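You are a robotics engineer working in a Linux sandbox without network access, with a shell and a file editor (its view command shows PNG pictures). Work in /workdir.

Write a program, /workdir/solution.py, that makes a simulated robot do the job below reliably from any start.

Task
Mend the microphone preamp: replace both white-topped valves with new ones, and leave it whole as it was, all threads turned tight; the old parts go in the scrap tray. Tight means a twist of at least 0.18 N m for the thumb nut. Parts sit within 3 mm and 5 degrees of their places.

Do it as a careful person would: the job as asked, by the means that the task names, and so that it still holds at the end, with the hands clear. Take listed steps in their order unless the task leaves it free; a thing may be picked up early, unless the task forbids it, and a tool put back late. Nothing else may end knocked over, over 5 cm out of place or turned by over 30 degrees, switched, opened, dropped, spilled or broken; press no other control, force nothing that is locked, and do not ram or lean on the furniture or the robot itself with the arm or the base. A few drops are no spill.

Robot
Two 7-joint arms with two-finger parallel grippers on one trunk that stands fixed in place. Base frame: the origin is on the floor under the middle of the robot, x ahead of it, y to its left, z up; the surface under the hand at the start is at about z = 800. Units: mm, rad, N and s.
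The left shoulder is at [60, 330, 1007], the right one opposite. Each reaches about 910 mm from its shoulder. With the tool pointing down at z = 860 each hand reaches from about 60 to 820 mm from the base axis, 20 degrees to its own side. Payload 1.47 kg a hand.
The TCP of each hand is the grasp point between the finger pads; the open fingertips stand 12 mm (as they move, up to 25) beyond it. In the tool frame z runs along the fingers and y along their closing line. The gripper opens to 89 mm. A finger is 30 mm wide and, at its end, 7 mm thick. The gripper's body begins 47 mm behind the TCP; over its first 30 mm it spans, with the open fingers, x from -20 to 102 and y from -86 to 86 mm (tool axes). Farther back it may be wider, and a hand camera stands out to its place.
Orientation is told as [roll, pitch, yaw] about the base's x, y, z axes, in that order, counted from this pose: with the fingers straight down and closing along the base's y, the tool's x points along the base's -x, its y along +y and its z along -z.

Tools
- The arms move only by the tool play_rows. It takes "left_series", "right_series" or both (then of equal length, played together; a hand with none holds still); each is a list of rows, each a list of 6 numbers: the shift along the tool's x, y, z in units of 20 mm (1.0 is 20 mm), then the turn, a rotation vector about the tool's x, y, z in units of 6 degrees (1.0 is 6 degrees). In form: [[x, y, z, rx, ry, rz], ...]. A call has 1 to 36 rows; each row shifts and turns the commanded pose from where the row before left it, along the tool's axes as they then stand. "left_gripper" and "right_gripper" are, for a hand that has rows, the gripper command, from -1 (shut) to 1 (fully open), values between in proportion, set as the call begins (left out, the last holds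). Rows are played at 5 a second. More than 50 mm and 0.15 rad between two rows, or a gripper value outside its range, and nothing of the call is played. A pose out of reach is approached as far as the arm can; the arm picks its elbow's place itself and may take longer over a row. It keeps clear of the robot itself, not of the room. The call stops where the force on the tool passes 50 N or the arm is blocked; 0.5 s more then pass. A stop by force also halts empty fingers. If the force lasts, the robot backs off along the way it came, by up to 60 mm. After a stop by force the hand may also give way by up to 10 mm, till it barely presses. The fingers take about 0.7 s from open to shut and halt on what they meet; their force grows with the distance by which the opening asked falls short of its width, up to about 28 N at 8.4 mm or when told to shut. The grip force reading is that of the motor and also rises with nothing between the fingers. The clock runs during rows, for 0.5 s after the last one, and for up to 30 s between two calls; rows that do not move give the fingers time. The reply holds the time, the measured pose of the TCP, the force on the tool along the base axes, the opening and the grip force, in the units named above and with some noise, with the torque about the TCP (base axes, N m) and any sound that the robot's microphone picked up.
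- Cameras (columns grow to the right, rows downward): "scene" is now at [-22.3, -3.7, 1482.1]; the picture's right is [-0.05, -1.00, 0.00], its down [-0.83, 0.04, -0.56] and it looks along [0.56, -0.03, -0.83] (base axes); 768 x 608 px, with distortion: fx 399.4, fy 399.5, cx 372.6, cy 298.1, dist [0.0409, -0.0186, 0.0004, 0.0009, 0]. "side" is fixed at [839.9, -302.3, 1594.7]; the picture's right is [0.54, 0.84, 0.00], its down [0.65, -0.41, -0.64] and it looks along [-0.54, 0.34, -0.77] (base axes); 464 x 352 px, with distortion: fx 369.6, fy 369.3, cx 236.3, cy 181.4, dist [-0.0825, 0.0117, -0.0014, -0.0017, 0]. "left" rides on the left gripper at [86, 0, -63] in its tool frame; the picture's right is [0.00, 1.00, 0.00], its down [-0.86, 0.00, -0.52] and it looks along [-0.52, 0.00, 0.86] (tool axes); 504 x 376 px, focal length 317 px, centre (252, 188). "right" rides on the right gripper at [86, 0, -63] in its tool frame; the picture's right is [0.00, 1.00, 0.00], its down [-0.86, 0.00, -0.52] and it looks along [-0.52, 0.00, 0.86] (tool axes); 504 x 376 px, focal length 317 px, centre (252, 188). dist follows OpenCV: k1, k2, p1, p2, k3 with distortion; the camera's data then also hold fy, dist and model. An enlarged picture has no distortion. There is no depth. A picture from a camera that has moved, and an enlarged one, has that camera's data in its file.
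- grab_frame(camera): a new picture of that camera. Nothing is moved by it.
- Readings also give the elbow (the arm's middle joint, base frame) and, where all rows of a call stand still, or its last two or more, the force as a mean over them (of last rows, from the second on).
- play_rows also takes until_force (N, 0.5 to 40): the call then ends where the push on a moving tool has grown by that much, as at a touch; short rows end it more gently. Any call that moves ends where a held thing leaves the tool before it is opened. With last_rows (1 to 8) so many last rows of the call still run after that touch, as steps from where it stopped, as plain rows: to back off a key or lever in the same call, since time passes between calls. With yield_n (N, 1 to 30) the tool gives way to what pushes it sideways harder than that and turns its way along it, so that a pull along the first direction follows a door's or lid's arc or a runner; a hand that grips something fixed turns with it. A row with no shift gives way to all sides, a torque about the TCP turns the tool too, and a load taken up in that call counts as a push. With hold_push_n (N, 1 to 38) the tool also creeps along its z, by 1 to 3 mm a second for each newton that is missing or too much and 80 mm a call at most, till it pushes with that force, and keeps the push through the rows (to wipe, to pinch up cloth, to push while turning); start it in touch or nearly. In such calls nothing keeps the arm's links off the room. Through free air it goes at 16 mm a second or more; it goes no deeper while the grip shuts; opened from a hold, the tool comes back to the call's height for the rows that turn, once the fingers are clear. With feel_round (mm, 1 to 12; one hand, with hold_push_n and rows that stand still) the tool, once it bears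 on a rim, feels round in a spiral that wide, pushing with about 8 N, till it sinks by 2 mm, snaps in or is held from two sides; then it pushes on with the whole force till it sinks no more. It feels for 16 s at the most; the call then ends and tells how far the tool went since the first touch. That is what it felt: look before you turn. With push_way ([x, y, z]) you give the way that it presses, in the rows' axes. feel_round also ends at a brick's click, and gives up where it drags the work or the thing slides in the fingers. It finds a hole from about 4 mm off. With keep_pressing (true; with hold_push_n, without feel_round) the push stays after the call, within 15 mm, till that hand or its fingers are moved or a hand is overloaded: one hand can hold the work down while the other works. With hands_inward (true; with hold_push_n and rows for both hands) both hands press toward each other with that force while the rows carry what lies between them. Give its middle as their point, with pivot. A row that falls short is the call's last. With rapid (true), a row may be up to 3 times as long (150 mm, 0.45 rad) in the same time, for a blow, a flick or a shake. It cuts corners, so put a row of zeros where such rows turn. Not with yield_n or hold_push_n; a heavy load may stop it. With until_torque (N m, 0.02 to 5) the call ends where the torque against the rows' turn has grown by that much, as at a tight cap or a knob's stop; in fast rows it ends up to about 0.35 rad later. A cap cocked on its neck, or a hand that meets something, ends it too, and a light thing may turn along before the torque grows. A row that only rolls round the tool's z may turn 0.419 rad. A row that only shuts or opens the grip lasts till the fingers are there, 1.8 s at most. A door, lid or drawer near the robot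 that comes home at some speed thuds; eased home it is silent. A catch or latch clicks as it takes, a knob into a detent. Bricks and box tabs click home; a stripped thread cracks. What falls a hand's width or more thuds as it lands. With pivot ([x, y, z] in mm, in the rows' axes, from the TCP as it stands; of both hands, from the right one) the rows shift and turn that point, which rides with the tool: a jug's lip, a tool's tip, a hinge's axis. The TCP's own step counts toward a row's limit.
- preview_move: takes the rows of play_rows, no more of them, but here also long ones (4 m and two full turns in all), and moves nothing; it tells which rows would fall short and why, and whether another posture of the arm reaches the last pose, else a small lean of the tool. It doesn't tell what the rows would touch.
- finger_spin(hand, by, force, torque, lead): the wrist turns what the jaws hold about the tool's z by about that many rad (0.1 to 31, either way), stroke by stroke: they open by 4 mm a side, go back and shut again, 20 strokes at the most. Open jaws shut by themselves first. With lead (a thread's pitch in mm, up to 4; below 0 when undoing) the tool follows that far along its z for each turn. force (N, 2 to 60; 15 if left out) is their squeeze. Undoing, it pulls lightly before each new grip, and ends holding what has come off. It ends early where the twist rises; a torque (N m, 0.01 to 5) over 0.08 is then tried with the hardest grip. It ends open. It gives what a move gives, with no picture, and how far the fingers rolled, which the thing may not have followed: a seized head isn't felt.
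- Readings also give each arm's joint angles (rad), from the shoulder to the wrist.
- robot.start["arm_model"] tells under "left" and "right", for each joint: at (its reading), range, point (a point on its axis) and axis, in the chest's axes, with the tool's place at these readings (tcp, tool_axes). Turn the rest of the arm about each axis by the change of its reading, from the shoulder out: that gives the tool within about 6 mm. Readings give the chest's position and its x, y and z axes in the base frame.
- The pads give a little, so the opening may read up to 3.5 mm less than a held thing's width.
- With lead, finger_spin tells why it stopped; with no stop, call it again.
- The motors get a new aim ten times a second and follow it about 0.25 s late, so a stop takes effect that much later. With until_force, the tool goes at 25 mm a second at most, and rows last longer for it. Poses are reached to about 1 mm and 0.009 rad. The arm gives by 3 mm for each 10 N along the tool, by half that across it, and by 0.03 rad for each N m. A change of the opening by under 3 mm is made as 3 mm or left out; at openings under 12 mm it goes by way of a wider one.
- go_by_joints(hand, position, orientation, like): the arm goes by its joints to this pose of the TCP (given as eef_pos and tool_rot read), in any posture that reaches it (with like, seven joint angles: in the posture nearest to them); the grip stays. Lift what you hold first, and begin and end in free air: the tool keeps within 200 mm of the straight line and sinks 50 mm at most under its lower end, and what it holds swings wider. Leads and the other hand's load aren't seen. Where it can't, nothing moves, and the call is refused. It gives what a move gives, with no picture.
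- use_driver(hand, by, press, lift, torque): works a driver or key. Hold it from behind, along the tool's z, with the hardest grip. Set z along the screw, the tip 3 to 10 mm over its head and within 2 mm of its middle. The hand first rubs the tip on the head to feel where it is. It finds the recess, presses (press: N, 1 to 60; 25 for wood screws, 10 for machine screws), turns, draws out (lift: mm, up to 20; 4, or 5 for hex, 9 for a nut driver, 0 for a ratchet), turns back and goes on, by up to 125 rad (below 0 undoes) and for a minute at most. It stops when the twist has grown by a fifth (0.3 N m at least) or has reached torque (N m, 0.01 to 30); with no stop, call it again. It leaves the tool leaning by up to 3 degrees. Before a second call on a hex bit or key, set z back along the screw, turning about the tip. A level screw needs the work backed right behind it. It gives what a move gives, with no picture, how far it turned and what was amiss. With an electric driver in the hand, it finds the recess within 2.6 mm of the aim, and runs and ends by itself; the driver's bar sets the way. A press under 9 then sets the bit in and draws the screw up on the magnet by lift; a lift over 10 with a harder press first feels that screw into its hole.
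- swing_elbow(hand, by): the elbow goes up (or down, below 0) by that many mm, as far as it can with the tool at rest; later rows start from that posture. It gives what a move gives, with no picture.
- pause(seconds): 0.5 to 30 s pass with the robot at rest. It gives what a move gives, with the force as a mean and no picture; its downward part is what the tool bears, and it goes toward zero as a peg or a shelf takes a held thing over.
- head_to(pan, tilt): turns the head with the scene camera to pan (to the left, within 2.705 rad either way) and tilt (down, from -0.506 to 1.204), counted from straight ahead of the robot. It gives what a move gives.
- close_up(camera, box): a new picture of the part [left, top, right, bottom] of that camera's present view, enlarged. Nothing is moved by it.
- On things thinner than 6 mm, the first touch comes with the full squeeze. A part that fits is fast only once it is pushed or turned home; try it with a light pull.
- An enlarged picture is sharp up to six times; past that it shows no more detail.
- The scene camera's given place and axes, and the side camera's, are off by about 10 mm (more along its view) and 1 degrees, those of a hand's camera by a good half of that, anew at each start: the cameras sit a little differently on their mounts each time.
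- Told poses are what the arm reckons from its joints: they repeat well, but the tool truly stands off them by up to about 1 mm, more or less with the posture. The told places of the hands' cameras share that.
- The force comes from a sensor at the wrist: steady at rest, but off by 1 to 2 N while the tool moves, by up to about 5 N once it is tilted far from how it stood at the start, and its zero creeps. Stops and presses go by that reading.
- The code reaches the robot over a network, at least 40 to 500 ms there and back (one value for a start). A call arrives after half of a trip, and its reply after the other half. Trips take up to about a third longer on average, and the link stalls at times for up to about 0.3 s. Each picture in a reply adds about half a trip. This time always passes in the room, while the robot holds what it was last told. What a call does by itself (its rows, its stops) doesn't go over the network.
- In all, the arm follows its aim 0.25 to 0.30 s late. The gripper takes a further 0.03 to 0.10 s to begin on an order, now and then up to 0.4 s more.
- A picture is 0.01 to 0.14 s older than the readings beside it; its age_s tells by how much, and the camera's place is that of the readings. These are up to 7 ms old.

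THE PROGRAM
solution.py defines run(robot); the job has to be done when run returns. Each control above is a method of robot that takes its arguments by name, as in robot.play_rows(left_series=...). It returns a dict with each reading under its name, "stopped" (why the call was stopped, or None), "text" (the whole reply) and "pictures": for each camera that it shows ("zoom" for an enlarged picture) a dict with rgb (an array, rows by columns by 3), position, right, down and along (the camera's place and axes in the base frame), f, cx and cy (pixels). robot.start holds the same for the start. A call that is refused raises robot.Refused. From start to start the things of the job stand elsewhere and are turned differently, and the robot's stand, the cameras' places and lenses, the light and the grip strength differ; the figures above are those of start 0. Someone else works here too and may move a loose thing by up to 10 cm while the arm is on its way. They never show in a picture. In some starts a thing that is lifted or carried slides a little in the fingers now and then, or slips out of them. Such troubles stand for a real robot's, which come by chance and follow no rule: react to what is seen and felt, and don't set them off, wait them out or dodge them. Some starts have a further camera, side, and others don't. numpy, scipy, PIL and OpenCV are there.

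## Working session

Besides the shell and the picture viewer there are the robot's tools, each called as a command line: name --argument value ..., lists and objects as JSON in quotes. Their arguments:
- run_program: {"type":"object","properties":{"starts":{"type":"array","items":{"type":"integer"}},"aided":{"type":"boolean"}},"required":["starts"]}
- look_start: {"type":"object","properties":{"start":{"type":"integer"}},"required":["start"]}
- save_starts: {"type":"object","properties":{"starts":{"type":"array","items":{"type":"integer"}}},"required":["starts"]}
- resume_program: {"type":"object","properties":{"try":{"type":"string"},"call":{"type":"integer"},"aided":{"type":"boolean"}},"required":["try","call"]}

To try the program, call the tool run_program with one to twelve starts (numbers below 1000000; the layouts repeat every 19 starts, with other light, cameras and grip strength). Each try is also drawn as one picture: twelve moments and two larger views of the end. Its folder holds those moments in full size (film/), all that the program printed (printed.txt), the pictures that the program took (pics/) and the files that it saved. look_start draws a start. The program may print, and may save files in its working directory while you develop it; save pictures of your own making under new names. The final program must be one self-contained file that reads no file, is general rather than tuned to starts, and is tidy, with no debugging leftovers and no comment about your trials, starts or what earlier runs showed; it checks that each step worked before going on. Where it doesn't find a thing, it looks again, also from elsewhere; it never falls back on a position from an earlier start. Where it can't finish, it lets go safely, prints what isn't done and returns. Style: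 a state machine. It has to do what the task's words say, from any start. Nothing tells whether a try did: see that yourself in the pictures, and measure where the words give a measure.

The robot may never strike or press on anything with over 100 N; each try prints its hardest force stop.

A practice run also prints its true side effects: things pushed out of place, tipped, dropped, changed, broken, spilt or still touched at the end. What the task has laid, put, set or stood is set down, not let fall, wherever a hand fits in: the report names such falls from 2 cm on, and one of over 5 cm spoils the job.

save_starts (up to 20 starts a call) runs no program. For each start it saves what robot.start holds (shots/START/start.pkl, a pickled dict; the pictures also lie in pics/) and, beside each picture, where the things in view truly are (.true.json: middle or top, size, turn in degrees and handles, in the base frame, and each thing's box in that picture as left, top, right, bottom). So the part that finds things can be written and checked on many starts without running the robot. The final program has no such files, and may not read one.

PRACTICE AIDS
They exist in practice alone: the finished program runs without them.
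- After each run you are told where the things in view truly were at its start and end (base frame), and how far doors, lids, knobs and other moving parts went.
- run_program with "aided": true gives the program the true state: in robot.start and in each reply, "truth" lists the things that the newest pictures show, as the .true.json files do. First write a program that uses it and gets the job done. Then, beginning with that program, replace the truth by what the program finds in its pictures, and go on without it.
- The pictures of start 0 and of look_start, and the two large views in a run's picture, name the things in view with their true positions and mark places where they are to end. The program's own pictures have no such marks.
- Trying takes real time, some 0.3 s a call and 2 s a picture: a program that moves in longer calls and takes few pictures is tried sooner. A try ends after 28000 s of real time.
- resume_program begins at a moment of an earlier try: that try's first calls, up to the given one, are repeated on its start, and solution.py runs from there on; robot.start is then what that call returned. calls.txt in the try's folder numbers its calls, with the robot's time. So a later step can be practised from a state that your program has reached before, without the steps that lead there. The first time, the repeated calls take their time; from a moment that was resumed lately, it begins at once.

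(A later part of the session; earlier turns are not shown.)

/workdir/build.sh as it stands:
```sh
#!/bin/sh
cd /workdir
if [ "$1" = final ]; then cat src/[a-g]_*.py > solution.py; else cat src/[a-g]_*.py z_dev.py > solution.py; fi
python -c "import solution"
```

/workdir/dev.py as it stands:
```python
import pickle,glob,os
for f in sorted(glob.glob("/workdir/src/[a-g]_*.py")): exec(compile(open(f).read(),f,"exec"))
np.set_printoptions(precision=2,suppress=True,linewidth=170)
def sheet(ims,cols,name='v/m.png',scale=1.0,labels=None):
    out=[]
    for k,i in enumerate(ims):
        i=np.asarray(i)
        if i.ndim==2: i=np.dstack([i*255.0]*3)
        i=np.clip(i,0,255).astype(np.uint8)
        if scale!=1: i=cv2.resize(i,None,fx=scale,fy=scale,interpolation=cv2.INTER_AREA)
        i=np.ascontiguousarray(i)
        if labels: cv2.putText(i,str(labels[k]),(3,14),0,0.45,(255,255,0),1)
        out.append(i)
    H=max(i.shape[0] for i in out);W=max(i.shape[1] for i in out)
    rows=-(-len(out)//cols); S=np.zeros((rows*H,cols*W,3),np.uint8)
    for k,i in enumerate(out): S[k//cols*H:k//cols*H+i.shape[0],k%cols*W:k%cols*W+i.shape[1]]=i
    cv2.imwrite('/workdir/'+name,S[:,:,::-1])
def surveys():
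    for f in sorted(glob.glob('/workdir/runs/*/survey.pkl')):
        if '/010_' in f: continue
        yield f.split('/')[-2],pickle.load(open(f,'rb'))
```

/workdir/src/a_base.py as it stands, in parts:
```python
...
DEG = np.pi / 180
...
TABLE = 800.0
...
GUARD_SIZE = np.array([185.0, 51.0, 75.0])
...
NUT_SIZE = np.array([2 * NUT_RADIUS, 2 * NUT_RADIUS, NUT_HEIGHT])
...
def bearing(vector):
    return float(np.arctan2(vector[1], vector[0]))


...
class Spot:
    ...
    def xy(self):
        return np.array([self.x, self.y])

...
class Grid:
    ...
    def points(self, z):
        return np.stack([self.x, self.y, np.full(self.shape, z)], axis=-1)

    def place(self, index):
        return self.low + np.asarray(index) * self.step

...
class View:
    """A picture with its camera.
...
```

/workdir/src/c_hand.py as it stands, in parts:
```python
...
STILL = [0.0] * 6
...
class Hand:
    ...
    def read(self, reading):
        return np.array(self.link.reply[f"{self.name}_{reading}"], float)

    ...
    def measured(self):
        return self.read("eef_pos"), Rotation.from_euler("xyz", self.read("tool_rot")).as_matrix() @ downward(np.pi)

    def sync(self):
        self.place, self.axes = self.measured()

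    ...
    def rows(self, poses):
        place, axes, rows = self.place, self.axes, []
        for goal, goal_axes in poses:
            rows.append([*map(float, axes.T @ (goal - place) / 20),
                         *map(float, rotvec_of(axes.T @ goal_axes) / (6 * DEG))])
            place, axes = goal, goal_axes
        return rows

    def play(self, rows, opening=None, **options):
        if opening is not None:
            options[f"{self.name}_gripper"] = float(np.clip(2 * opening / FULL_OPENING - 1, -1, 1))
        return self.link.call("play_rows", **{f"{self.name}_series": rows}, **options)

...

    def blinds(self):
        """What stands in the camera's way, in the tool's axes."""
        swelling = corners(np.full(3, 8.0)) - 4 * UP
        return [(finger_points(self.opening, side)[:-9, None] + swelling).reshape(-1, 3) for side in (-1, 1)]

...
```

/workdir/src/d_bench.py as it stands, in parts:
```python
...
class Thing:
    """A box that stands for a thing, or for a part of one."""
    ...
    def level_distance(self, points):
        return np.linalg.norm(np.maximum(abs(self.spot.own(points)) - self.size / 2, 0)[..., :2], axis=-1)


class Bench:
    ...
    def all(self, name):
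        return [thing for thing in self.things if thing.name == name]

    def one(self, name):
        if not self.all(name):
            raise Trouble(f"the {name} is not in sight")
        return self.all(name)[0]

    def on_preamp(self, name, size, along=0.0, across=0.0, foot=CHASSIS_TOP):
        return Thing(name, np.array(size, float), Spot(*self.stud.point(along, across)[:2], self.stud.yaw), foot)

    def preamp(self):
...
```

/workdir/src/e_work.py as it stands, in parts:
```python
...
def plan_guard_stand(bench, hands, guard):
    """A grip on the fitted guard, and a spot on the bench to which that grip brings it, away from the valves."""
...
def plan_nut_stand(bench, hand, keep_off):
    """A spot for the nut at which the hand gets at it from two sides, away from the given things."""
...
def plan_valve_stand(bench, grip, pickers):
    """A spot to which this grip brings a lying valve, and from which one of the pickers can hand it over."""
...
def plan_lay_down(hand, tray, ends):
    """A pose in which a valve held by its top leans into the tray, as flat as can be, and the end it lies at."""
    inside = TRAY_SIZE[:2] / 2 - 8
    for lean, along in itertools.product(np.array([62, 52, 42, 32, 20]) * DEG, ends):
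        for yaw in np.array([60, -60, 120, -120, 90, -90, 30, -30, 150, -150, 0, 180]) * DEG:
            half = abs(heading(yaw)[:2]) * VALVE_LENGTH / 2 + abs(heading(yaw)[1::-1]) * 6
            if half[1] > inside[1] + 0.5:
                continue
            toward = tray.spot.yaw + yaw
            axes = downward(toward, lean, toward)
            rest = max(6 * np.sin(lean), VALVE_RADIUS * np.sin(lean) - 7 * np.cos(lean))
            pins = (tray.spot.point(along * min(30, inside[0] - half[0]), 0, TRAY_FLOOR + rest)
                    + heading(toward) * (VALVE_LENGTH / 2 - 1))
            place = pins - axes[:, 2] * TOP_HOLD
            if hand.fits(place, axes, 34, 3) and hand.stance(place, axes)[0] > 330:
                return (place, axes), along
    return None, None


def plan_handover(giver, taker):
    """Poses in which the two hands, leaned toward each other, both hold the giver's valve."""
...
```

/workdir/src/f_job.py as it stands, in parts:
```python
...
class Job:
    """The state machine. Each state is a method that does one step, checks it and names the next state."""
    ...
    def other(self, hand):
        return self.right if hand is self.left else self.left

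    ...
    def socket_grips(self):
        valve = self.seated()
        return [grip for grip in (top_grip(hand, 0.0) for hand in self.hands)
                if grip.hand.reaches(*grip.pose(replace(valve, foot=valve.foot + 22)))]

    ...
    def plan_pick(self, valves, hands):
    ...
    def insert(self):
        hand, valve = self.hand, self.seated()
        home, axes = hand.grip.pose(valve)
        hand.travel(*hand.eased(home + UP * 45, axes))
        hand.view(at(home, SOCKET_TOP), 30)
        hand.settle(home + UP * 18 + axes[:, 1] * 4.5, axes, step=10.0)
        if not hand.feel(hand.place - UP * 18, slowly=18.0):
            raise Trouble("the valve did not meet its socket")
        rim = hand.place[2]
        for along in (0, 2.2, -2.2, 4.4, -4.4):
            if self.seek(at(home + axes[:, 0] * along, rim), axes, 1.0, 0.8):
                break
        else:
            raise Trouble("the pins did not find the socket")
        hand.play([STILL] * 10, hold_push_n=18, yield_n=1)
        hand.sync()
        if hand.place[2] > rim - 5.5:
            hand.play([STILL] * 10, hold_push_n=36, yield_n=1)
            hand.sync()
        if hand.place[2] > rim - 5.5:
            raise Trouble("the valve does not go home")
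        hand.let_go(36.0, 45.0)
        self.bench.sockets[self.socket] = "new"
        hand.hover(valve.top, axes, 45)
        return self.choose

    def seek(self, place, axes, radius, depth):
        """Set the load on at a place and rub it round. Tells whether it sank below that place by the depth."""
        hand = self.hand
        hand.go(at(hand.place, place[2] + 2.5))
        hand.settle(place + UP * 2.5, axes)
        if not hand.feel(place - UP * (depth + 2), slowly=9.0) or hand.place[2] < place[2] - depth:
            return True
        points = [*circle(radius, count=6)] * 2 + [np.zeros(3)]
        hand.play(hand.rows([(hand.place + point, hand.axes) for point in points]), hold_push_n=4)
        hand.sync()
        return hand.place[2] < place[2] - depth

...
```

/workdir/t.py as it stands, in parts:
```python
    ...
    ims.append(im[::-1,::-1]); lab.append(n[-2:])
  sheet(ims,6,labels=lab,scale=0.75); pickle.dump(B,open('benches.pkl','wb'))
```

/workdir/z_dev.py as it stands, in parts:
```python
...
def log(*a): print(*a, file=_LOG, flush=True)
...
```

```bash
cd /workdir && cat > t2.py <<'E'
from dev import *
import time,types
st=pickle.load(open('shots/19/start.pkl','rb'))
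class R: start=st
def mk(b):
    j=Job(R()); j.bench=b
    for h in j.hands: h.bench=b
    return j
ims=[];lab=[]
for n,b in pickle.load(open('benches.pkl','rb')):
    b.things=b.things[:4]; j=mk(b); t0=time.time(); o=[n[-2:]]
    try:
        g=b.on_preamp('guard',GUARD_SIZE); gr,sp=plan_guard_stand(b,j.hands,g); b.things.append(replace(g,spot=sp,foot=TABLE))
        o+=['guard',gr.hand.name[0],round(np.arccos(-gr.axes[2,2])/DEG),sp.xy.astype(int)]
        sp,side=plan_nut_stand(b,j.left,b.all('valve')+b.all('guard')); b.things.append(Thing('nut',NUT_SIZE,sp)); b.fitted=set()
        for s in(-27.,69.):
            j.socket=s; gs=j.socket_grips(); o+=['|',''.join(g.hand.name[0] for g in gs)]
            for g in gs:
                p,e=plan_lay_down(g.hand,b.one('tray'),j.free_ends)
                if p: o+=[g.hand.name[0],round(np.arccos(-p[1][2,2])/DEG),round(bearing(p[1][:,2])/DEG)]; j.free_ends.remove(e); break
        for s in(-27.,69.):
            j.socket=s; v,g,free=j.plan_pick(b.all('valve'),j.hands); b.things.remove(v)
            o+=['|',g.hand.name[0],free,g.opening,g.aside,'lean',round(np.arccos(-g.axes[2,2])/DEG)]; g.hand.grip=g
            if free: o+=[plan_handover(g.hand,j.other(g.hand))[1][0].astype(int)]
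            else: o+=[plan_valve_stand(b,g,[j.left]).xy]
            b.things.append(replace(v,name='gone',size=np.array([60,22,0.1])))
    except Trouble as e: o.append(e)
    print(*o,round(time.time()-t0,1))
    im=np.dstack([b.bare*150+(b.from_clutter==0)*100,b.bare*150,b.bare*150]).astype(float)
    for th in b.things+b.preamp(): im[th.level_distance(b.grid.points(0))==0]=(0,200,0) if th.name in('guard','nut') else (0,90,255)
    ims.append(im[::-1,::-1]); lab.append(n[-2:])
sheet(ims,6,labels=lab,scale=0.7)
E
python t2.py
```

```text
19 guard r 36 [799 -23] | lr l 62 180 | lr l 52 180 | l True 32 -3.5 lean 21 [520  37 973] | l True 34 0 lean 0 [520 -40 956] 0.8
21 guard l 12 [700  47] | lr l 42 -152 | lr l 42 -152 | l True 32 -3.5 lean 10 [600  80 958] | r False 32 -3.5 lean 0 there is no room to lay the valve 2.8
22 guard l 36 [620  41] | lr l 62 180 | lr l 52 180 | l True 34 0 lean 10 [438  41 958] | l True 29 0 lean 0 [488   0 976] 0.5
23 guard r 24 [756 -70] | lr l 52 -180 | lr l 52 -180 | l True 34 0 lean 0 [470   8 976] | l True 34 0 lean 0 [470   8 976] 0.5
24 guard l 0 [610  24] | lr l 42 -150 | lr r 62 -180 | l True 34 0 lean 0 [520 103 936] | l True 34 0 lean 10 [520  62 935] 0.4
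26 guard r 36 [ 863 -112] | lr l 62 -180 | lr l 42 30 | l True 34 0 lean 0 [500 -49 976] | r True 34 0 lean 10 [600  25 935] 0.4
28 guard l 36 [862 112] | lr l 62 -180 | lr l 52 -180 | l True 34 0 lean 0 [500   0 976] | l True 34 0 lean 16 [500   0 976] 1.4
30 guard r 24 [769 -20] | lr l 42 -164 | lr l 42 -164 | l True 34 0 lean 0 [500  58 976] | l True 34 0 lean 0 [500  58 976] 0.5
33 guard l 12 [688 -21] | lr l 32 90 | lr l 32 -120 | l True 34 0 lean 0 [452  65 976] no hand gets at a new valve 5.5
35 guard r 24 [791 -98] | lr l 62 0 | r r 52 0 | l True 29 0 lean 10 [500 -12 975] | r False 29 0 lean 0 there is no room to lay the valve 1.6
36 guard r 24 [724  24] | lr l 42 -150 | lr l 42 -150 | l True 32 3.5 lean 0 [470  55 976] | l True 34 0 lean 10 [470  97 958] 0.5
37 guard r 12 [ 760 -121] | lr l 62 180 | lr l 52 180 | l True 34 0 lean 0 [500 -58 976] | l False 32 3.5 lean 30 [712.9   30.07] 3.6
```

View /workdir/v/m.png

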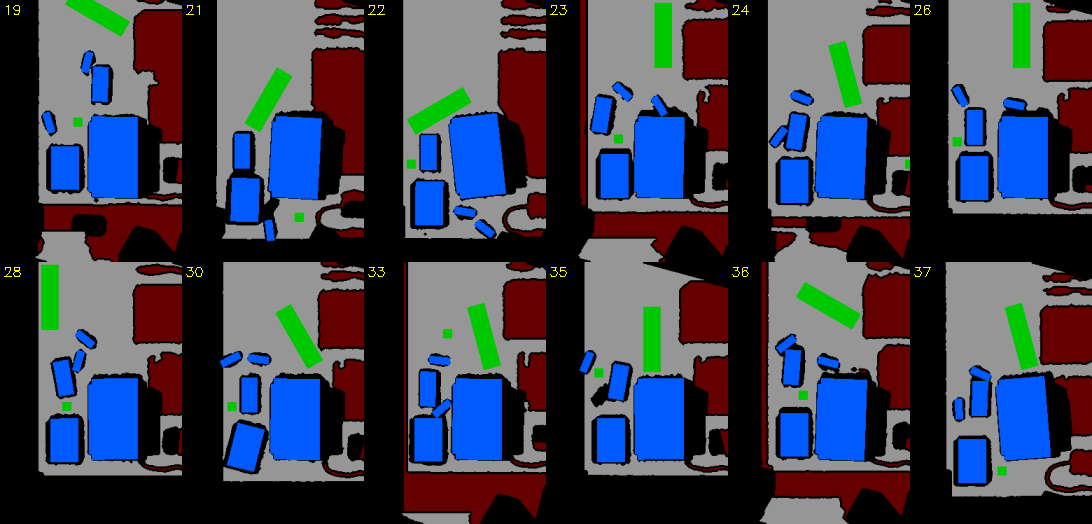

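run_program --starts '[23,26]' --aided true

```text
start 23: the program ran to its end; ended at 561 s after 155 calls; force stops 0; side effects: none; picture: runs/015_start23/film.png
truly, at the start (base frame, mm): microphone preamp middle [409.0, -58.0, 869.0], turned 179.0 degrees; valve guard middle [409.0, -34.0, 889.0], turned 179.0 degrees; silver-topped valve middle [595.0, 47.0, 811.0], turned -132.0 degrees; silver-topped valve middle [436.0, -34.0, 884.0], turned 179.0 degrees; silver-topped valve middle [555.0, -57.0, 811.0], turned -146.0 degrees; silver-topped valve middle [340.0, -32.0, 884.0], turned 179.0 degrees; thumb nut middle [409.0, -34.0, 934.0], turned 179.0 degrees; white-topped valve middle [382.0, -33.0, 884.0], turned 179.0 degrees; scrap tray top [355.0, 70.0, 803.0], turned 180.0 degrees; soldering iron middle [352.0, -302.0, 841.0], turned -90.0 degrees; scrap tray middle [355.0, 70.0, 815.0], turned 180.0 degrees; circuit board middle [510.0, -220.0, 850.0], turned 180.0 degrees; soldering iron cord middle [297.0, -270.0, 809.0]; soldering iron rest middle [350.0, -300.0, 825.0], turned -90.0 degrees; valve holder middle [529.0, 102.0, 808.0], turned 171.0 degrees; circuit board holder middle [510.0, -220.0, 823.0], turned 180.0 degrees
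truly, at the end (base frame, mm): microphone preamp middle [409.0, -58.0, 869.0], turned 179.0 degrees; valve guard middle [720.0, -22.0, 837.0], turned -105.0 degrees; silver-topped valve middle [382.0, -33.0, 884.0], turned -177.0 degrees; silver-topped valve middle [436.0, -34.0, 884.0], turned 179.0 degrees; silver-topped valve middle [555.0, -57.0, 811.0], turned -146.0 degrees; silver-topped valve middle [340.0, -32.0, 884.0], turned 179.0 degrees; thumb nut middle [480.0, 50.0, 807.0], turned -58.0 degrees; white-topped valve middle [377.0, 68.0, 820.0], turned -23.0 degrees; white-topped valve middle [317.0, 71.0, 813.0], turned -90.0 degrees; scrap tray top [347.0, 70.0, 803.0], turned -180.0 degrees; scrap tray middle [347.0, 70.0, 815.0], turned -180.0 degrees; valve holder middle [529.0, 102.0, 808.0], turned 171.0 degrees; circuit board middle [510.0, -220.0, 850.0], turned 180.0 degrees; circuit board holder middle [510.0, -220.0, 823.0], turned 180.0 degrees; soldering iron middle [352.0, -302.0, 841.0], turned -90.0 degrees; soldering iron cord middle [297.0, -270.0, 809.0]
truly, parts that move: tip temperature knob turns from 0 (shut) to 270 (open) degrees: 0 at the start, 0 to 0 on the way, 0 at the end; soldering station power switch turns from 0 (shut) to 48 (open) degrees: -0 at the start, -0 to -0 on the way, -0 at the end; lead tester test button slides from 0 (shut) to 3 (open) mm: -0 at the start, -0 to -0 on the way, -0 at the end
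FAILED in insert Trouble('the right hand fell short of its aim')

start 26: the program ran to its end; ended at 295 s after 59 calls; force stops 0; side effects: none; picture: runs/015_start26/film.png
truly, at the start (base frame, mm): microphone preamp middle [515.0, -119.0, 869.0], turned 180.0 degrees; valve guard middle [515.0, -94.0, 889.0], turned 180.0 degrees; silver-topped valve middle [665.0, -92.0, 811.0], turned -100.0 degrees; silver-topped valve middle [689.0, 60.0, 811.0], turned 28.0 degrees; silver-topped valve middle [446.0, -94.0, 884.0], turned 180.0 degrees; thumb nut middle [515.0, -94.0, 934.0], turned 180.0 degrees; white-topped valve middle [488.0, -94.0, 884.0], turned 180.0 degrees; scrap tray top [455.0, 20.0, 803.0], turned 180.0 degrees; soldering iron middle [452.0, -352.0, 841.0], turned -90.0 degrees; scrap tray middle [455.0, 20.0, 815.0], turned 180.0 degrees; soldering iron cord middle [397.0, -320.0, 809.0]; soldering iron rest middle [450.0, -350.0, 825.0], turned -90.0 degrees
truly, at the end (base frame, mm): microphone preamp middle [515.0, -119.0, 869.0], turned 180.0 degrees; valve guard middle [515.0, -94.0, 889.0], turned 180.0 degrees; silver-topped valve middle [665.0, -92.0, 811.0], turned -100.0 degrees; silver-topped valve middle [689.0, 60.0, 811.0], turned 28.0 degrees; thumb nut middle [515.0, -94.0, 940.0], turned -18.0 degrees; scrap tray top [455.0, 20.0, 803.0], turned 180.0 degrees; scrap tray middle [455.0, 20.0, 815.0], turned 180.0 degrees; valve holder middle [600.0, 20.0, 808.0], turned 180.0 degrees; circuit board middle [610.0, -270.0, 850.0], turned 180.0 degrees; circuit board holder middle [610.0, -270.0, 823.0], turned 180.0 degrees; soldering iron middle [452.0, -352.0, 841.0], turned -90.0 degrees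; soldering iron cord middle [397.0, -320.0, 809.0]; soldering iron rest middle [450.0, -350.0, 825.0], turned -90.0 degrees; solder wire reel middle [640.0, -368.0, 831.0], turned -90.0 degrees; lead tester test button middle [810.0, -240.0, 856.0], slid to -0.0 (shut 0.0, open 3.0); solder reel stand middle [665.0, -368.0, 833.0], turned -90.0 degrees
truly, parts that move: lead tester test button slides from 0 (shut) to 3 (open) mm: -0 at the start, -0 to -0 on the way, -0 at the end; tip temperature knob turns from 0 (shut) to 270 (open) degrees: 0 at the start, 0 to 0 on the way, 0 at the end; soldering station power switch turns from 0 (shut) to 48 (open) degrees: -0 at the start, -0 to -0 on the way, -0 at the end
FAILED in unscrew Slip('the nut slipped from the fingers')
```

```bash
cd /workdir && cat > lg.sh <<'E'
#!/bin/sh
# usage: lg.sh run from to
sed -n "$2,$3p" /workdir/runs/$1*/log.txt | awk '{ if ($2=="close_up"||$2=="grab_frame") print $1,$2,$3,$4; else print }' | sed 's/ el \[[^]]*\]//; s/serie=/n=/; s/play_r //; s/, /,/g' | cut -c1-${4:-190}
E
chmod +x lg.sh; grep -n "=====" runs/015_start23/log.txt | tr '\n' ' '; echo; ./lg.sh 015_start23 48 175; ./lg.sh 015_start26 54 66
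```

```text
1:===== locate socket None 2:===== calibrate socket None 37:===== survey socket None 52:===== unscrew socket None 65:===== stow_nut socket None 71:===== lift_guard socket None 83:===== stow_guard socket None 89:===== inspect socket None 94:===== choose socket None 95:===== pull socket -27.0 104:===== scrap socket -27.0 115:===== choose socket -27.0 116:===== pull socket 69.0 125:===== scrap socket 69.0 136:===== choose socket 69.0 137:===== pick socket -27.0 146:===== hand_over socket -27.0 160:===== insert socket -27.0 
45 84s l n=10 [558.4,65.3,1011.9] w 88.7 F [0.4,0.1,0.4]   
46 close_up left #21
47 87s l n=8 [526.6,-29.8,1012.5] w 88.7 F [0.3,0.0,0.4]   
48 close_up left #22
===== unscrew socket None
49 91s l n=10 gripp=0.57 [408.8,-34.3,1017.1] w 70.1 F [0.1,-0.1,0.0]   
50 close_up left #23
51 93s l n=6 gripp=-0.01 [408.7,-34.9,975.8] w 44.0 F [0.0,-0.3,0.2]   
52 94s l n=2 [408.8,-34.9,975.9] w 44.0 F [0.1,-0.4,0.1]   
53 95s l n=2 [408.8,-34.9,975.9] w 44.0 F [-0.1,-0.3,0.1]   
54 97s l n=7 force=4.0 [408.6,-34.8,956.0] w 44.0 F [0.3,-0.1,0.0]   
55 169s finger l by=-31 lead=-1.0 force=20 [409.1,-33.9,958.7] w 39.1 F [0.2,0.2,0.0] -15.202  
56 242s finger l by=-31 lead=-1.0 force=20 [408.8,-32.9,960.8] w 39.1 F [-0.1,0.3,0.2] -15.708  
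57 326s finger l by=-31 lead=-1.0 force=20 [408.6,-33.5,963.4] w 39.7 F [0.1,0.0,0.1] -13.98  
58 335s finger l by=-31 lead=-1.0 force=20 [408.4,-34.0,968.4] w 26.7 F [0.0,0.0,-0.5] -2.793  it has come off its thread and is still held
59 337s l n=4 gripp=-1.0 [408.3,-34.0,968.3] w 26.7 F [0.0,0.0,-0.7]   
60 338s l n=6 force=8.0 [408.1,-34.0,988.7] w 26.7 F [0.1,0.1,-0.8]   
===== stow_nut socket None
61 342s l n=15 [479.4,49.6,851.9] w 26.7 F [0.0,0.0,-0.5]   
62 343s l n=2 [479.5,49.7,852.3] w 26.7 F [0.0,-0.1,-0.3]   
63 347s l n=30 force=2.5 [479.9,49.5,830.4] w 26.7 F [0.2,-0.1,0.3]   stopped in row 15 (left hand): the force on the tool changed by as much as was asked; the commanded pose now lies on the
64 348s l n=3 gripp=-0.01 [479.9,49.5,830.4] w 43.7 F [0.1,0.0,0.1]   
65 350s l n=4 [479.7,49.8,870.4] w 43.7 F [0.1,0.0,-0.3]   
===== lift_guard socket None
66 354s l n=16 gripp=1.0 [288.3,399.0,1100.6] w 88.7 F [0.2,-0.1,0.1]   
67 356s go_by_ l  [288.1,399.1,1100.5] w 88.7 F [0.2,0.0,0.1]   
68 359s r n=12 gripp=0.57 [363.5,-34.5,1027.6] w 70.1 F [0.0,0.1,0.1]   
69 close_up right #24
70 362s r n=7 gripp=0.48 [390.9,-35.7,956.9] w 66.0 F [0.1,0.2,-0.1]   
71 363s r n=2 [391.0,-35.6,957.2] w 66.0 F [0.1,0.2,-0.1]   
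72 364s r n=2 [390.9,-34.4,957.2] w 66.0 F [0.2,0.1,-0.1]   
73 366s r n=10 force=4.0 [405.6,-34.6,924.8] w 66.0 F [0.0,0.3,-0.1]   
74 368s r n=4 gripp=-1.0 [405.5,-34.3,925.0] w 50.8 F [0.4,0.6,0.2]   
75 371s r n=9 force=10.0 [406.0,-34.6,954.9] w 50.8 F [0.1,0.2,-1.7]   
76 372s r n=5 [405.8,-34.2,1023.0] w 50.8 F [0.0,0.2,-1.7]   
===== stow_guard socket None
77 378s r n=22 [719.0,-25.6,897.2] w 50.8 F [0.0,0.0,-1.6]   
78 378s r n=2 [719.2,-25.7,896.7] w 50.8 F [-0.2,-0.3,-1.7]   
79 384s r n=30 force=2.5 [719.4,-25.7,873.1] w 50.8 F [-1.2,-0.3,1.0]   stopped in row 22 (right hand): the force on the tool changed by as much as was asked; the commanded pose now lies on 
80 385s r n=3 gripp=0.48 [719.4,-25.7,873.1] w 65.7 F [-0.3,-0.3,-0.2]   
81 387s r n=4 [715.5,-41.6,909.6] w 65.7 F [-0.1,-0.2,-0.1]   
===== inspect socket None
82 391s r n=18 gripp=1.0 [241.4,-296.2,1100.7] w 88.3 F [0.0,0.1,0.0]   
83 393s go_by_ r  [241.1,-296.2,1101.0] w 88.3 F [0.0,-0.2,0.0]   
84 397s l n=17 gripp=0.57 [355.2,21.2,1042.2] w 70.1 F [0.5,0.3,0.2]   
85 close_up left #25
===== choose socket None
===== pull socket -27.0
86 401s l n=15 gripp=0.57 [382.3,-34.1,988.9] w 70.1 F [0.1,0.1,-0.1]   
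87 close_up left #26
88 404s l n=6 gripp=-0.19 [381.6,-34.5,948.9] w 36.0 F [0.1,0.2,0.1]   
89 405s l n=2 [381.6,-34.5,949.0] w 36.0 F [0.3,0.0,0.1]   
90 406s l n=2 [382.6,-34.7,948.7] w 36.0 F [0.1,-0.1,0.0]   
91 409s l n=12 force=4.0 [382.8,-34.0,908.5] w 36.0 F [0.2,0.0,0.2]   
92 410s l n=4 gripp=-1.0 [382.8,-33.5,908.4] w 21.7 F [0.4,1.7,0.4]   
93 414s l n=16 [382.9,-34.1,930.4] w 21.7 F [0.2,0.1,-0.3]  heard: pop 
===== scrap socket -27.0
94 422s l n=36 [344.1,68.7,901.8] w 21.7 F [-0.7,0.3,-0.8]   
95 423s l n=1 [344.3,68.7,902.2] w 21.7 F [-0.5,0.5,-0.7]   
96 grab_frame left #27
97 425s l n=6 [344.0,69.0,865.7] w 21.7 F [-0.4,0.6,-0.8]   
98 426s l n=2 [344.0,69.1,865.8] w 21.7 F [-0.5,0.6,-0.8]   
99 431s l n=30 force=2.5 [344.5,69.3,841.4] w 21.7 F [-0.7,0.4,-0.1]   stopped in row 20 (left hand): the force on the tool changed by as much as was asked; the commanded pose now lies on th
100 432s l n=3 gripp=-0.24 [344.5,69.3,841.4] w 34.4 F [-0.6,0.5,-0.5]   
101 434s l n=5 [383.8,69.2,872.3] w 34.4 F [-0.5,0.6,-0.7]   
102 441s l n=29 gripp=0.57 [353.5,68.9,959.6] w 70.4 F [0.2,0.2,0.3]   
103 close_up left #28
===== choose socket -27.0
===== pull socket 69.0
104 444s l n=11 gripp=0.57 [477.4,-36.7,989.0] w 70.4 F [0.2,0.3,0.0]   
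105 close_up left #29
106 446s l n=6 gripp=-0.19 [477.6,-35.9,949.5] w 36.3 F [0.0,0.1,0.2]   
107 448s l n=2 [477.6,-35.9,949.5] w 36.3 F [0.0,0.1,0.1]   
108 449s l n=2 [477.9,-37.1,949.5] w 36.3 F [0.1,0.2,0.1]   
109 452s l n=12 force=4.0 [477.7,-36.9,908.0] w 36.3 F [0.4,0.0,0.4]   
110 454s l n=4 gripp=-1.0 [478.3,-35.6,908.4] w 22.0 F [0.3,2.7,1.4]   
111 458s l n=16 [477.6,-36.7,930.8] w 21.7 F [0.2,0.0,-0.2]  heard: pop 
===== scrap socket 69.0
112 466s l n=36 [391.6,68.0,901.6] w 21.7 F [-0.8,0.4,-0.5]   
113 466s l n=1 [391.7,68.2,901.9] w 21.7 F [-0.3,0.5,-0.6]   
114 grab_frame left #30
115 469s l n=7 [392.2,68.5,865.8] w 21.7 F [-0.4,0.4,-0.5]   
116 470s l n=2 [392.3,68.5,865.8] w 21.7 F [-0.6,0.5,-0.5]   
117 474s l n=30 force=2.5 [392.6,68.0,840.8] w 21.7 F [-0.8,0.5,0.1]   stopped in row 20 (left hand): the force on the tool changed by as much as was asked; the commanded pose now lies on th
118 476s l n=3 gripp=-0.24 [392.7,68.0,840.8] w 34.4 F [-0.6,0.7,-0.6]   
119 478s l n=5 [431.6,68.3,871.6] w 34.4 F [-0.4,0.5,-1.1]   
120 484s l n=29 gripp=0.57 [354.3,69.1,959.8] w 70.4 F [0.4,0.2,0.1]   
121 close_up left #31
===== choose socket 69.0
===== pick socket -27.0
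122 489s l n=18 gripp=0.57 [602.6,54.5,885.4] w 70.4 F [0.1,0.2,-0.1]   
123 close_up left #32
124 492s l n=6 gripp=-0.24 [614.0,67.3,858.1] w 34.4 F [0.5,0.1,-0.3]   
125 493s l n=2 [613.9,67.3,858.2] w 34.4 F [0.4,0.1,-0.1]   
126 494s l n=2 [615.1,68.3,857.3] w 34.4 F [0.2,0.1,-0.3]   
127 496s l n=9 force=4.0 [611.7,64.4,829.5] w 34.4 F [0.3,0.3,-0.1]   
128 498s l n=4 gripp=-1.0 [611.7,64.4,829.6] w 21.7 F [0.1,0.2,0.1]   
129 500s l n=5 [611.5,64.2,855.6] w 21.7 F [0.3,0.3,-0.3]   
===== hand_over socket -27.0
130 504s l n=16 [470.4,97.1,958.9] w 21.7 F [0.6,0.4,-0.5]   
131 505s l n=2 [470.4,97.1,958.9] w 21.7 F [0.7,0.2,-0.5]   
132 506s l n=2 [470.3,95.9,957.8] w 21.7 F [0.9,0.5,-0.5]   
133 512s r n=24 gripp=-0.01 [470.0,-29.4,1040.9] w 44.0 F [-0.6,-0.7,-0.8]   
134 close_up right #33
135 513s r n=4 [469.7,12.6,1004.7] w 44.0 F [-0.5,-0.5,-0.6]   
136 514s r n=2 [470.8,12.4,1004.9] w 44.0 F [-0.7,-0.5,-0.6]   
137 518s r n=13 force=4.0 [470.5,47.5,975.3] w 44.0 F [-0.3,-0.6,-0.7]   
138 519s r n=4 gripp=-1.0 [470.4,47.0,975.4] w 21.7 F [-0.9,-1.3,-0.4]   
139 521s l n=3 gripp=-0.1 [470.4,96.3,957.9] w 40.0 F [0.7,0.4,-0.4]   
140 523s l n=6 [469.8,149.9,1003.4] w 40.0 F [0.4,0.1,-0.7]   
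141 529s l n=25 gripp=1.0 [290.3,399.6,1100.0] w 88.3 F [0.4,-0.2,0.3]   
142 533s go_by_ l  [290.3,399.6,1100.4] w 88.3 F [-0.1,-0.2,-0.1]   
===== insert socket -27.0
143 538s r n=24 [382.0,-34.5,952.8] w 21.7 F [-0.3,0.0,-0.2]   
144 close_up right #34
145 540s r n=4 [382.2,-39.1,926.7] w 21.7 F [-0.2,-0.1,-0.3]   
146 541s r n=2 [382.4,-39.2,925.7] w 21.7 F [-0.2,-0.1,-0.1]   
147 546s r n=30 force=2.5 [381.9,-38.8,916.3] w 21.7 F [0.0,-0.5,0.4]   stopped in row 20 (right hand): the force on the tool changed by as much as was asked; the commanded pose now lies on 
148 547s r n=2 [381.6,-38.7,918.1] w 21.7 F [-0.2,-0.3,-0.2]   
149 548s r n=2 [381.5,-34.7,918.4] w 21.7 F [-0.1,-0.1,-0.2]   
150 549s r n=2 [382.6,-33.5,919.2] w 21.7 F [0.0,-0.2,0.1]   
151 551s r n=9 force=2.5 [382.5,-33.4,915.6] w 21.7 F [0.2,-0.1,1.0]   stopped in row 9 (right hand): the force on the tool changed by as much as was asked; the commanded pose now lies on th
152 555s r n=13 n=4 [383.0,-33.4,914.6] w 21.7 F [0.0,-0.7,4.0]   
153 557s r n=10 n=18 n=1 [382.6,-32.7,909.0] w 21.7 F [-1.2,-0.7,18.8]  heard: snap 
154 559s r n=3 gripp=-0.19 [382.5,-32.7,909.0] w 36.0 F [-0.1,-0.3,-0.3]   
155 561s r n=4 [380.3,-33.4,943.9] w 36.0 F [0.0,-0.1,0.0]   
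FAILED Traceback (most recent call last):
  File "solution.py",line 1547,in run
50 close_up left #23
51 97s l n=6 gripp=-0.01 [515.1,-93.5,975.9] w 43.9 F [0.0,-0.3,0.1]   
52 98s l n=2 [515.1,-93.5,976.1] w 43.9 F [-0.1,-0.1,0.2]   
53 99s l n=2 [515.1,-93.5,976.1] w 43.9 F [-0.1,-0.1,0.0]   
54 102s l n=7 force=4.0 [515.1,-93.7,954.7] w 43.9 F [0.1,0.2,0.0]   
55 173s finger l by=-31 lead=-1.0 force=20 [515.3,-94.0,958.9] w 39.1 F [0.1,-0.1,-0.1] -15.376  
56 248s finger l by=-31 lead=-1.0 force=20 [515.5,-94.0,961.4] w 39.1 F [0.5,0.0,0.0] -15.708  
57 291s finger l by=-31 lead=-1.0 force=20 [515.1,-93.6,967.9] w 25.8 F [0.3,-0.1,-0.5] -9.425  it has come off its thread and is still held
58 293s l n=4 gripp=-1.0 [515.1,-93.5,967.6] w 25.8 F [0.2,-0.2,-0.4]   
59 294s l n=6 force=8.0 [515.5,-94.1,983.0] w 0.0 F [0.3,0.1,0.0]   stopped in row 5 (left hand): the held thing left the tool; the commanded pose is now the measured one
FAILED Traceback (most recent call last):
  File "solution.py",line 1547,in run
    try: job.run()
```

```bash
cd /workdir && cat >> dev.py <<'E'
def views(run):
    return pickle.load(open(glob.glob(f'/workdir/runs/{run}*/views.pkl')[0],'rb'))
def V(d): return View(d['picture'],d['mount'],d['blinds'])
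def show(items,cols=4,scale=0.6):
    ims=[];lab=[]
    for run,ks in items:
        vs=views(run)
        for k in ks:
            ims.append(cv2.resize(vs[k]['picture']['rgb'],(504,376))); lab.append(f"{run[-7:]} #{k} {vs[k]['state']}")
    sheet(ims,cols,labels=lab,scale=scale)
E
python -c "
from dev import *
show([('015_start23',range(23,35))])"; grep "#28\|#31\|#30" runs/015_start23/log.txt | grep -o "scrap[^ ]*\|white[^ ]*" | tr '\n' ' '
```

```text
white-val[325.0,71.0,813.0]y-90.0t90 scraptra[355.0,70.0,815.0]y180.0t0 white-val[373.0,68.0,887.0]y0.0t51 white-val[325.0,71.0,813.0]y-90.0t90 scraptra[355.0,70.0,815.0]y180.0t0 white-val[377.0,68.0,820.0]y-23.0t73 white-val[317.0,71.0,813.0]y-90.0t90 scraptra[347.0,70.0,815.0]y-180.0t0 
```

View /workdir/v/m.png

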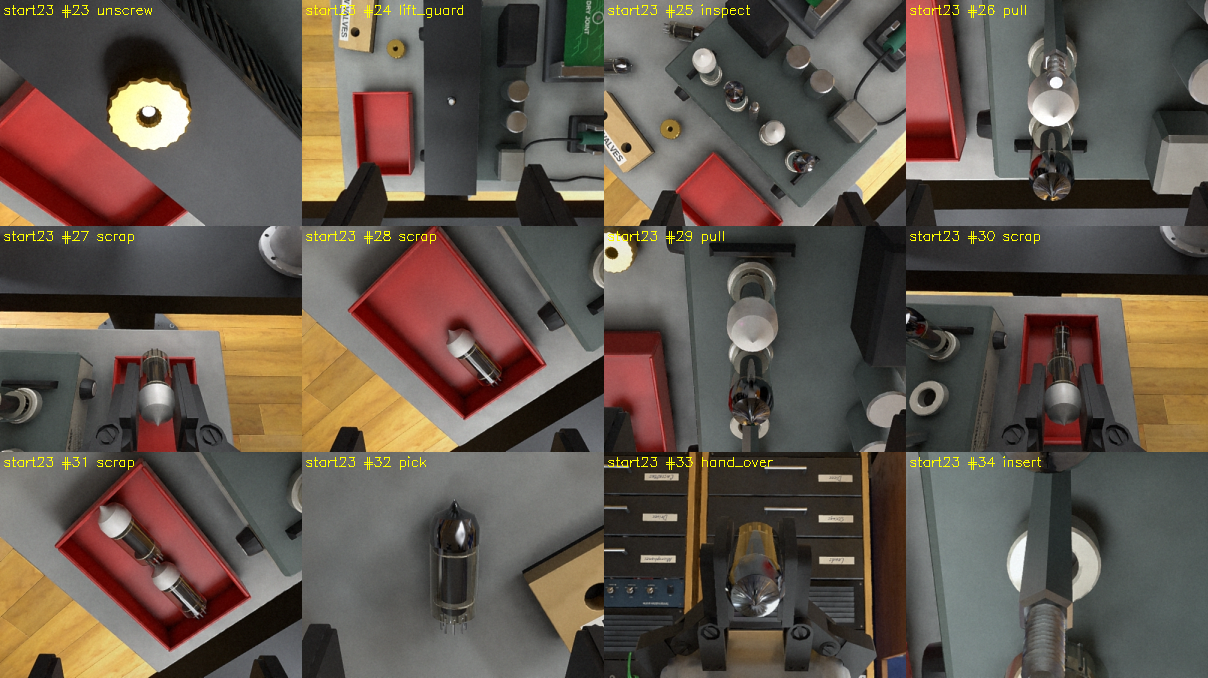

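```bash
cd /workdir && python - <<'E'
e=open('src/e_work.py').read()
e=e.replace('''    for lean, along in itertools.product(np.array([62, 52, 42, 32, 20]) * DEG, ends):
        for yaw in np.array([60, -60, 120, -120, 90, -90, 30, -30, 150, -150, 0, 180]) * DEG:
            half''','''    for slants, lean, along in itertools.product(((90, 70, 110, 55, 125), (30, 150, 0, 180)),
                                                 np.array([60, 52, 45, 38, 30]) * DEG, ends):
        for yaw in np.outer(slants, [1, -1]).ravel() * DEG:
            half''')
open('src/e_work.py','w').write(e)
c=open('src/c_hand.py').read()
c=c.replace('''    def blinds(self):''','''    def press(self, rows, force, **options):
        """Play rows while pushing along the tool, then take the push off. Gives the TCP's height under the push."""
        self.play(rows, hold_push_n=force, **options)
        height = self.measured()[0][2]
        for _ in range(4):
            push = -self.read("force") @ self.axes[:, 2]
            if push < 2:
                break
            self.play([[0, 0, -0.42 * push / 20, 0, 0, 0], STILL, STILL])
        self.sync()
        return height

    def blinds(self):''')
open('src/c_hand.py','w').write(c)
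f=open('src/f_job.py').read()
f=f.replace('''        hand.play([STILL] * 10, hold_push_n=18, yield_n=1)
        hand.sync()
        if hand.place[2] > rim - 5.5:
            hand.play([STILL] * 10, hold_push_n=36, yield_n=1)
            hand.sync()
        if hand.place[2] > rim - 5.5:
''','''        if not any(hand.press([STILL] * 10, force, yield_n=1) < rim - 6 for force in (18, 36)):
''')
f=f.replace('''        hand.play(hand.rows([(hand.place + point, hand.axes) for point in points]), hold_push_n=4)
        hand.sync()
        return hand.place[2] < place[2] - depth''','''        return hand.press(hand.rows([(hand.place + point, hand.axes) for point in points]), 4) < place[2] - depth''')
open('src/f_job.py','w').write(f)
E
./build.sh
```

```text
(no output)
```

run_program --starts '[23,19,22,28]' --aided true

```text
start 23: the program ran to its end; ended at 542 s after 162 calls; force stops 0; side effects: none; picture: runs/016_start23/film.png
truly, at the start (base frame, mm): microphone preamp middle [409.0, -58.0, 869.0], turned 179.0 degrees; valve guard middle [409.0, -34.0, 889.0], turned 179.0 degrees; silver-topped valve middle [595.0, 47.0, 811.0], turned -132.0 degrees; silver-topped valve middle [436.0, -34.0, 884.0], turned 179.0 degrees; silver-topped valve middle [555.0, -57.0, 811.0], turned -146.0 degrees; silver-topped valve middle [340.0, -32.0, 884.0], turned 179.0 degrees; thumb nut middle [409.0, -34.0, 934.0], turned 179.0 degrees; white-topped valve middle [382.0, -33.0, 884.0], turned 179.0 degrees; scrap tray top [355.0, 70.0, 803.0], turned 180.0 degrees; soldering iron middle [352.0, -302.0, 841.0], turned -90.0 degrees; scrap tray middle [355.0, 70.0, 815.0], turned 180.0 degrees; circuit board middle [510.0, -220.0, 850.0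], turned 180.0 degrees; soldering iron cord middle [297.0, -270.0, 809.0]; soldering iron rest middle [350.0, -300.0, 825.0], turned -90.0 degrees; valve holder middle [529.0, 102.0, 808.0], turned 171.0 degrees; circuit board holder middle [510.0, -220.0, 823.0], turned 180.0 degrees
truly, at the end (base frame, mm): microphone preamp middle [409.0, -58.0, 869.0], turned 179.0 degrees; valve guard middle [720.0, -22.0, 837.0], turned -105.0 degrees; silver-topped valve middle [382.0, -33.0, 884.0], turned 179.0 degrees; silver-topped valve middle [436.0, -34.0, 884.0], turned 179.0 degrees; silver-topped valve middle [555.0, -57.0, 811.0], turned -146.0 degrees; silver-topped valve middle [340.0, -32.0, 884.0], turned 179.0 degrees; thumb nut middle [481.0, 50.0, 807.0], turned 121.0 degrees; white-topped valve middle [385.0, 67.0, 814.0], turned -179.0 degrees; white-topped valve middle [329.0, 68.0, 814.0], turned -178.0 degrees; scrap tray top [355.0, 70.0, 803.0], turned -180.0 degrees; circuit board middle [510.0, -220.0, 850.0], turned 180.0 degrees; valve holder middle [529.0, 102.0, 808.0], turned 171.0 degrees; circuit board holder middle [510.0, -220.0, 823.0], turned 180.0 degrees; lead tester test button middle [710.0, -190.0, 856.0], slid to -0.0 (shut 0.0, open 3.0); lead tester middle [710.0, -195.0, 826.0], turned 180.0 degrees; scrap tray middle [355.0, 70.0, 815.0], turned -180.0 degrees
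truly, parts that move: tip temperature knob turns from 0 (shut) to 270 (open) degrees: 0 at the start, 0 to 0 on the way, 0 at the end; soldering station power switch turns from 0 (shut) to 48 (open) degrees: -0 at the start, -0 to -0 on the way, -0 at the end; lead tester test button slides from 0 (shut) to 3 (open) mm: -0 at the start, -0 to -0 on the way, -0 at the end
FAILED in pick Trouble('the new valve is not where it was')

start 19: the program ran to its end; ended at 494 s after 66 calls; force stops 0; side effects: preamp nut is still touched; picture: runs/016_start19/film.png
truly, at the start (base frame, mm): microphone preamp middle [387.0, -68.0, 869.0], turned -180.0 degrees; valve guard middle [387.0, -44.0, 889.0], turned -180.0 degrees; silver-topped valve middle [485.0, 115.0, 811.0], turned 18.0 degrees; silver-topped valve middle [657.0, 7.0, 811.0], turned -14.0 degrees; silver-topped valve middle [318.0, -44.0, 884.0], turned -180.0 degrees; thumb nut middle [387.0, -44.0, 934.0], turned -180.0 degrees; white-topped valve middle [360.0, -44.0, 884.0], turned -180.0 degrees; scrap tray top [355.0, 70.0, 803.0], turned 180.0 degrees; soldering iron middle [352.0, -302.0, 841.0], turned -90.0 degrees; circuit board middle [510.0, -220.0, 850.0], turned 180.0 degrees; soldering iron cord middle [297.0, -270.0, 809.0]; soldering iron rest middle [350.0, -300.0, 825.0], turned -90.0 degrees; circuit board holder middle [510.0, -220.0, 823.0], turned 180.0 degrees; scrap tray middle [355.0, 70.0, 815.0], turned 180.0 degrees; solder wire reel middle [540.0, -318.0, 831.0], turned -90.0 degrees; tip temperature knob middle [352.0, -451.0, 846.0], turned to 0.0 degrees (shut 0.0, open 270.0)
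truly, at the end (base frame, mm): microphone preamp middle [387.0, -68.0, 869.0], turned 180.0 degrees; valve guard middle [387.0, -44.0, 889.0], turned 180.0 degrees; silver-topped valve middle [485.0, 115.0, 811.0], turned 18.0 degrees; silver-topped valve middle [657.0, 7.0, 811.0], turned -14.0 degrees; thumb nut middle [488.0, 34.0, 827.0], turned 116.0 degrees; scrap tray top [355.0, 70.0, 803.0], turned 180.0 degrees; valve holder middle [595.0, -30.0, 808.0], turned 178.0 degrees; scrap tray middle [355.0, 70.0, 815.0], turned 180.0 degrees; circuit board holder middle [510.0, -220.0, 823.0], turned 180.0 degrees; circuit board middle [510.0, -220.0, 850.0], turned 180.0 degrees; soldering iron middle [352.0, -302.0, 841.0], turned -90.0 degrees; soldering iron cord middle [297.0, -270.0, 809.0]; soldering iron rest middle [350.0, -300.0, 825.0], turned -90.0 degrees; tip temperature knob middle [352.0, -451.0, 846.0], turned to 0.0 degrees (shut 0.0, open 270.0); lead tester test button middle [710.0, -190.0, 856.0], slid to -0.0 (shut 0.0, open 3.0); lead tester middle [710.0, -195.0, 826.0], turned 180.0 degrees
truly, parts that move: tip temperature knob turns from 0 (shut) to 270 (open) degrees: 0 at the start, 0 to 0 on the way, 0 at the end; lead tester test button slides from 0 (shut) to 3 (open) mm: -0 at the start, -0 to -0 on the way, -0 at the end; soldering station power switch turns from 0 (shut) to 48 (open) degrees: -0 at the start, -0 to -0 on the way, -0 at the end
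FAILED in stow_nut Trouble('the nut found no firm stand')

start 22: the program ran to its end; ended at 683 s after 223 calls; force stops 0; side effects: none; picture: runs/016_start22/film.png
truly, at the start (base frame, mm): microphone preamp middle [490.0, -66.0, 869.0], turned -174.0 degrees; valve guard middle [488.0, -42.0, 889.0], turned -174.0 degrees; silver-topped valve middle [331.0, -32.0, 811.0], turned 83.0 degrees; silver-topped valve middle [514.0, -39.0, 884.0], turned -174.0 degrees; silver-topped valve middle [282.0, -88.0, 811.0], turned 51.0 degrees; silver-topped valve middle [419.0, -50.0, 884.0], turned -174.0 degrees; thumb nut middle [488.0, -42.0, 934.0], turned -174.0 degrees; white-topped valve middle [556.0, -34.0, 884.0], turned -174.0 degrees; white-topped valve middle [461.0, -45.0, 884.0], turned -174.0 degrees; scrap tray top [355.0, 70.0, 803.0], turned 180.0 degrees; soldering iron middle [352.0, -302.0, 841.0], turned -90.0 degrees; circuit board middle [510.0, -220.0, 850.0], turned 180.0 degrees; soldering iron cord middle [297.0, -270.0, 809.0]; soldering iron rest middle [350.0, -300.0, 825.0], turned -90.0 degrees; circuit board holder middle [510.0, -220.0, 823.0], turned 180.0 degrees; scrap tray middle [355.0, 70.0, 815.0], turned 180.0 degrees
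truly, at the end (base frame, mm): microphone preamp middle [490.0, -66.0, 869.0], turned -174.0 degrees; valve guard middle [655.0, 33.0, 837.0], turned 165.0 degrees; silver-topped valve middle [556.0, -34.0, 884.0], turned -174.0 degrees; silver-topped valve middle [514.0, -39.0, 884.0], turned -174.0 degrees; silver-topped valve middle [461.0, -45.0, 884.0], turned -173.0 degrees; silver-topped valve middle [419.0, -50.0, 884.0], turned -174.0 degrees; thumb nut middle [487.0, 122.0, 807.0], turned -19.0 degrees; white-topped valve middle [386.0, 65.0, 814.0], turned -179.0 degrees; white-topped valve middle [326.0, 76.0, 814.0], turned -180.0 degrees; scrap tray top [355.0, 70.0, 803.0], turned 180.0 degrees; soldering iron middle [352.0, -302.0, 841.0], turned -90.0 degrees; soldering iron cord middle [297.0, -270.0, 809.0]; soldering iron rest middle [350.0, -300.0, 825.0], turned -90.0 degrees; tip temperature knob middle [352.0, -451.0, 846.0], turned to 0.0 degrees (shut 0.0, open 270.0); soldering station power switch middle [420.0, -449.0, 841.0], turned to -0.0 degrees (shut 0.0, open 48.0); soldering station middle [380.0, -530.0, 857.0], turned 180.0 degrees
truly, parts that move: tip temperature knob turns from 0 (shut) to 270 (open) degrees: 0 at the start, 0 to 0 on the way, 0 at the end; lead tester test button slides from 0 (shut) to 3 (open) mm: -0 at the start, -0 to -0 on the way, -0 at the end; soldering station power switch turns from 0 (shut) to 48 (open) degrees: -0 at the start, -0 to -0 on the way, -0 at the end
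FAILED in fetch_guard Trouble('the right hand fell short of its aim')

start 28: the program ran to its end; ended at 818 s after 233 calls; force stops 0; side effects: none; picture: runs/016_start28/film.png
truly, at the start (base frame, mm): microphone preamp middle [515.0, -69.0, 869.0], turned 180.0 degrees; valve guard middle [515.0, -44.0, 889.0], turned 180.0 degrees; silver-topped valve middle [682.0, 31.0, 810.0], turned -105.0 degrees; silver-topped valve middle [744.0, 12.0, 811.0], turned -130.0 degrees; thumb nut middle [515.0, -44.0, 934.0], turned 180.0 degrees; scrap tray top [455.0, 70.0, 803.0], turned 180.0 degrees; scrap tray middle [455.0, 70.0, 815.0], turned 180.0 degrees; soldering iron middle [452.0, -302.0, 841.0], turned -90.0 degrees; soldering iron cord middle [397.0, -270.0, 809.0]; soldering iron rest middle [450.0, -300.0, 825.0], turned -90.0 degrees
truly, at the end (base frame, mm): microphone preamp middle [515.0, -68.0, 869.0], turned -180.0 degrees; valve guard middle [515.0, -43.0, 889.0], turned -180.0 degrees; silver-topped valve middle [488.0, -44.0, 884.0], turned 136.0 degrees; silver-topped valve middle [584.0, -44.0, 884.0], turned 164.0 degrees; thumb nut middle [515.0, -44.0, 934.0], turned 19.0 degrees; white-topped valve middle [485.0, 69.0, 814.0], turned 179.0 degrees; white-topped valve middle [426.0, 77.0, 814.0], turned -179.0 degrees; scrap tray top [455.0, 70.0, 803.0], turned 180.0 degrees; soldering iron cord middle [397.0, -270.0, 809.0]; soldering iron middle [452.0, -302.0, 841.0], turned -90.0 degrees; soldering iron rest middle [450.0, -300.0, 825.0], turned -90.0 degrees; tip temperature knob middle [452.0, -451.0, 846.0], turned to 0.0 degrees (shut 0.0, open 270.0); soldering station power switch middle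 [520.0, -449.0, 841.0], turned to -0.0 degrees (shut 0.0, open 48.0); soldering station middle [480.0, -530.0, 857.0], turned 180.0 degrees
truly, parts that move: lead tester test button slides from 0 (shut) to 3 (open) mm: -0 at the start, -0 to -0 on the way, -0 at the end; tip temperature knob turns from 0 (shut) to 270 (open) degrees: 0 at the start, 0 to 0 on the way, 0 at the end; soldering station power switch turns from 0 (shut) to 48 (open) degrees: -0 at the start, -0 to -0 on the way, -0 at the end
```

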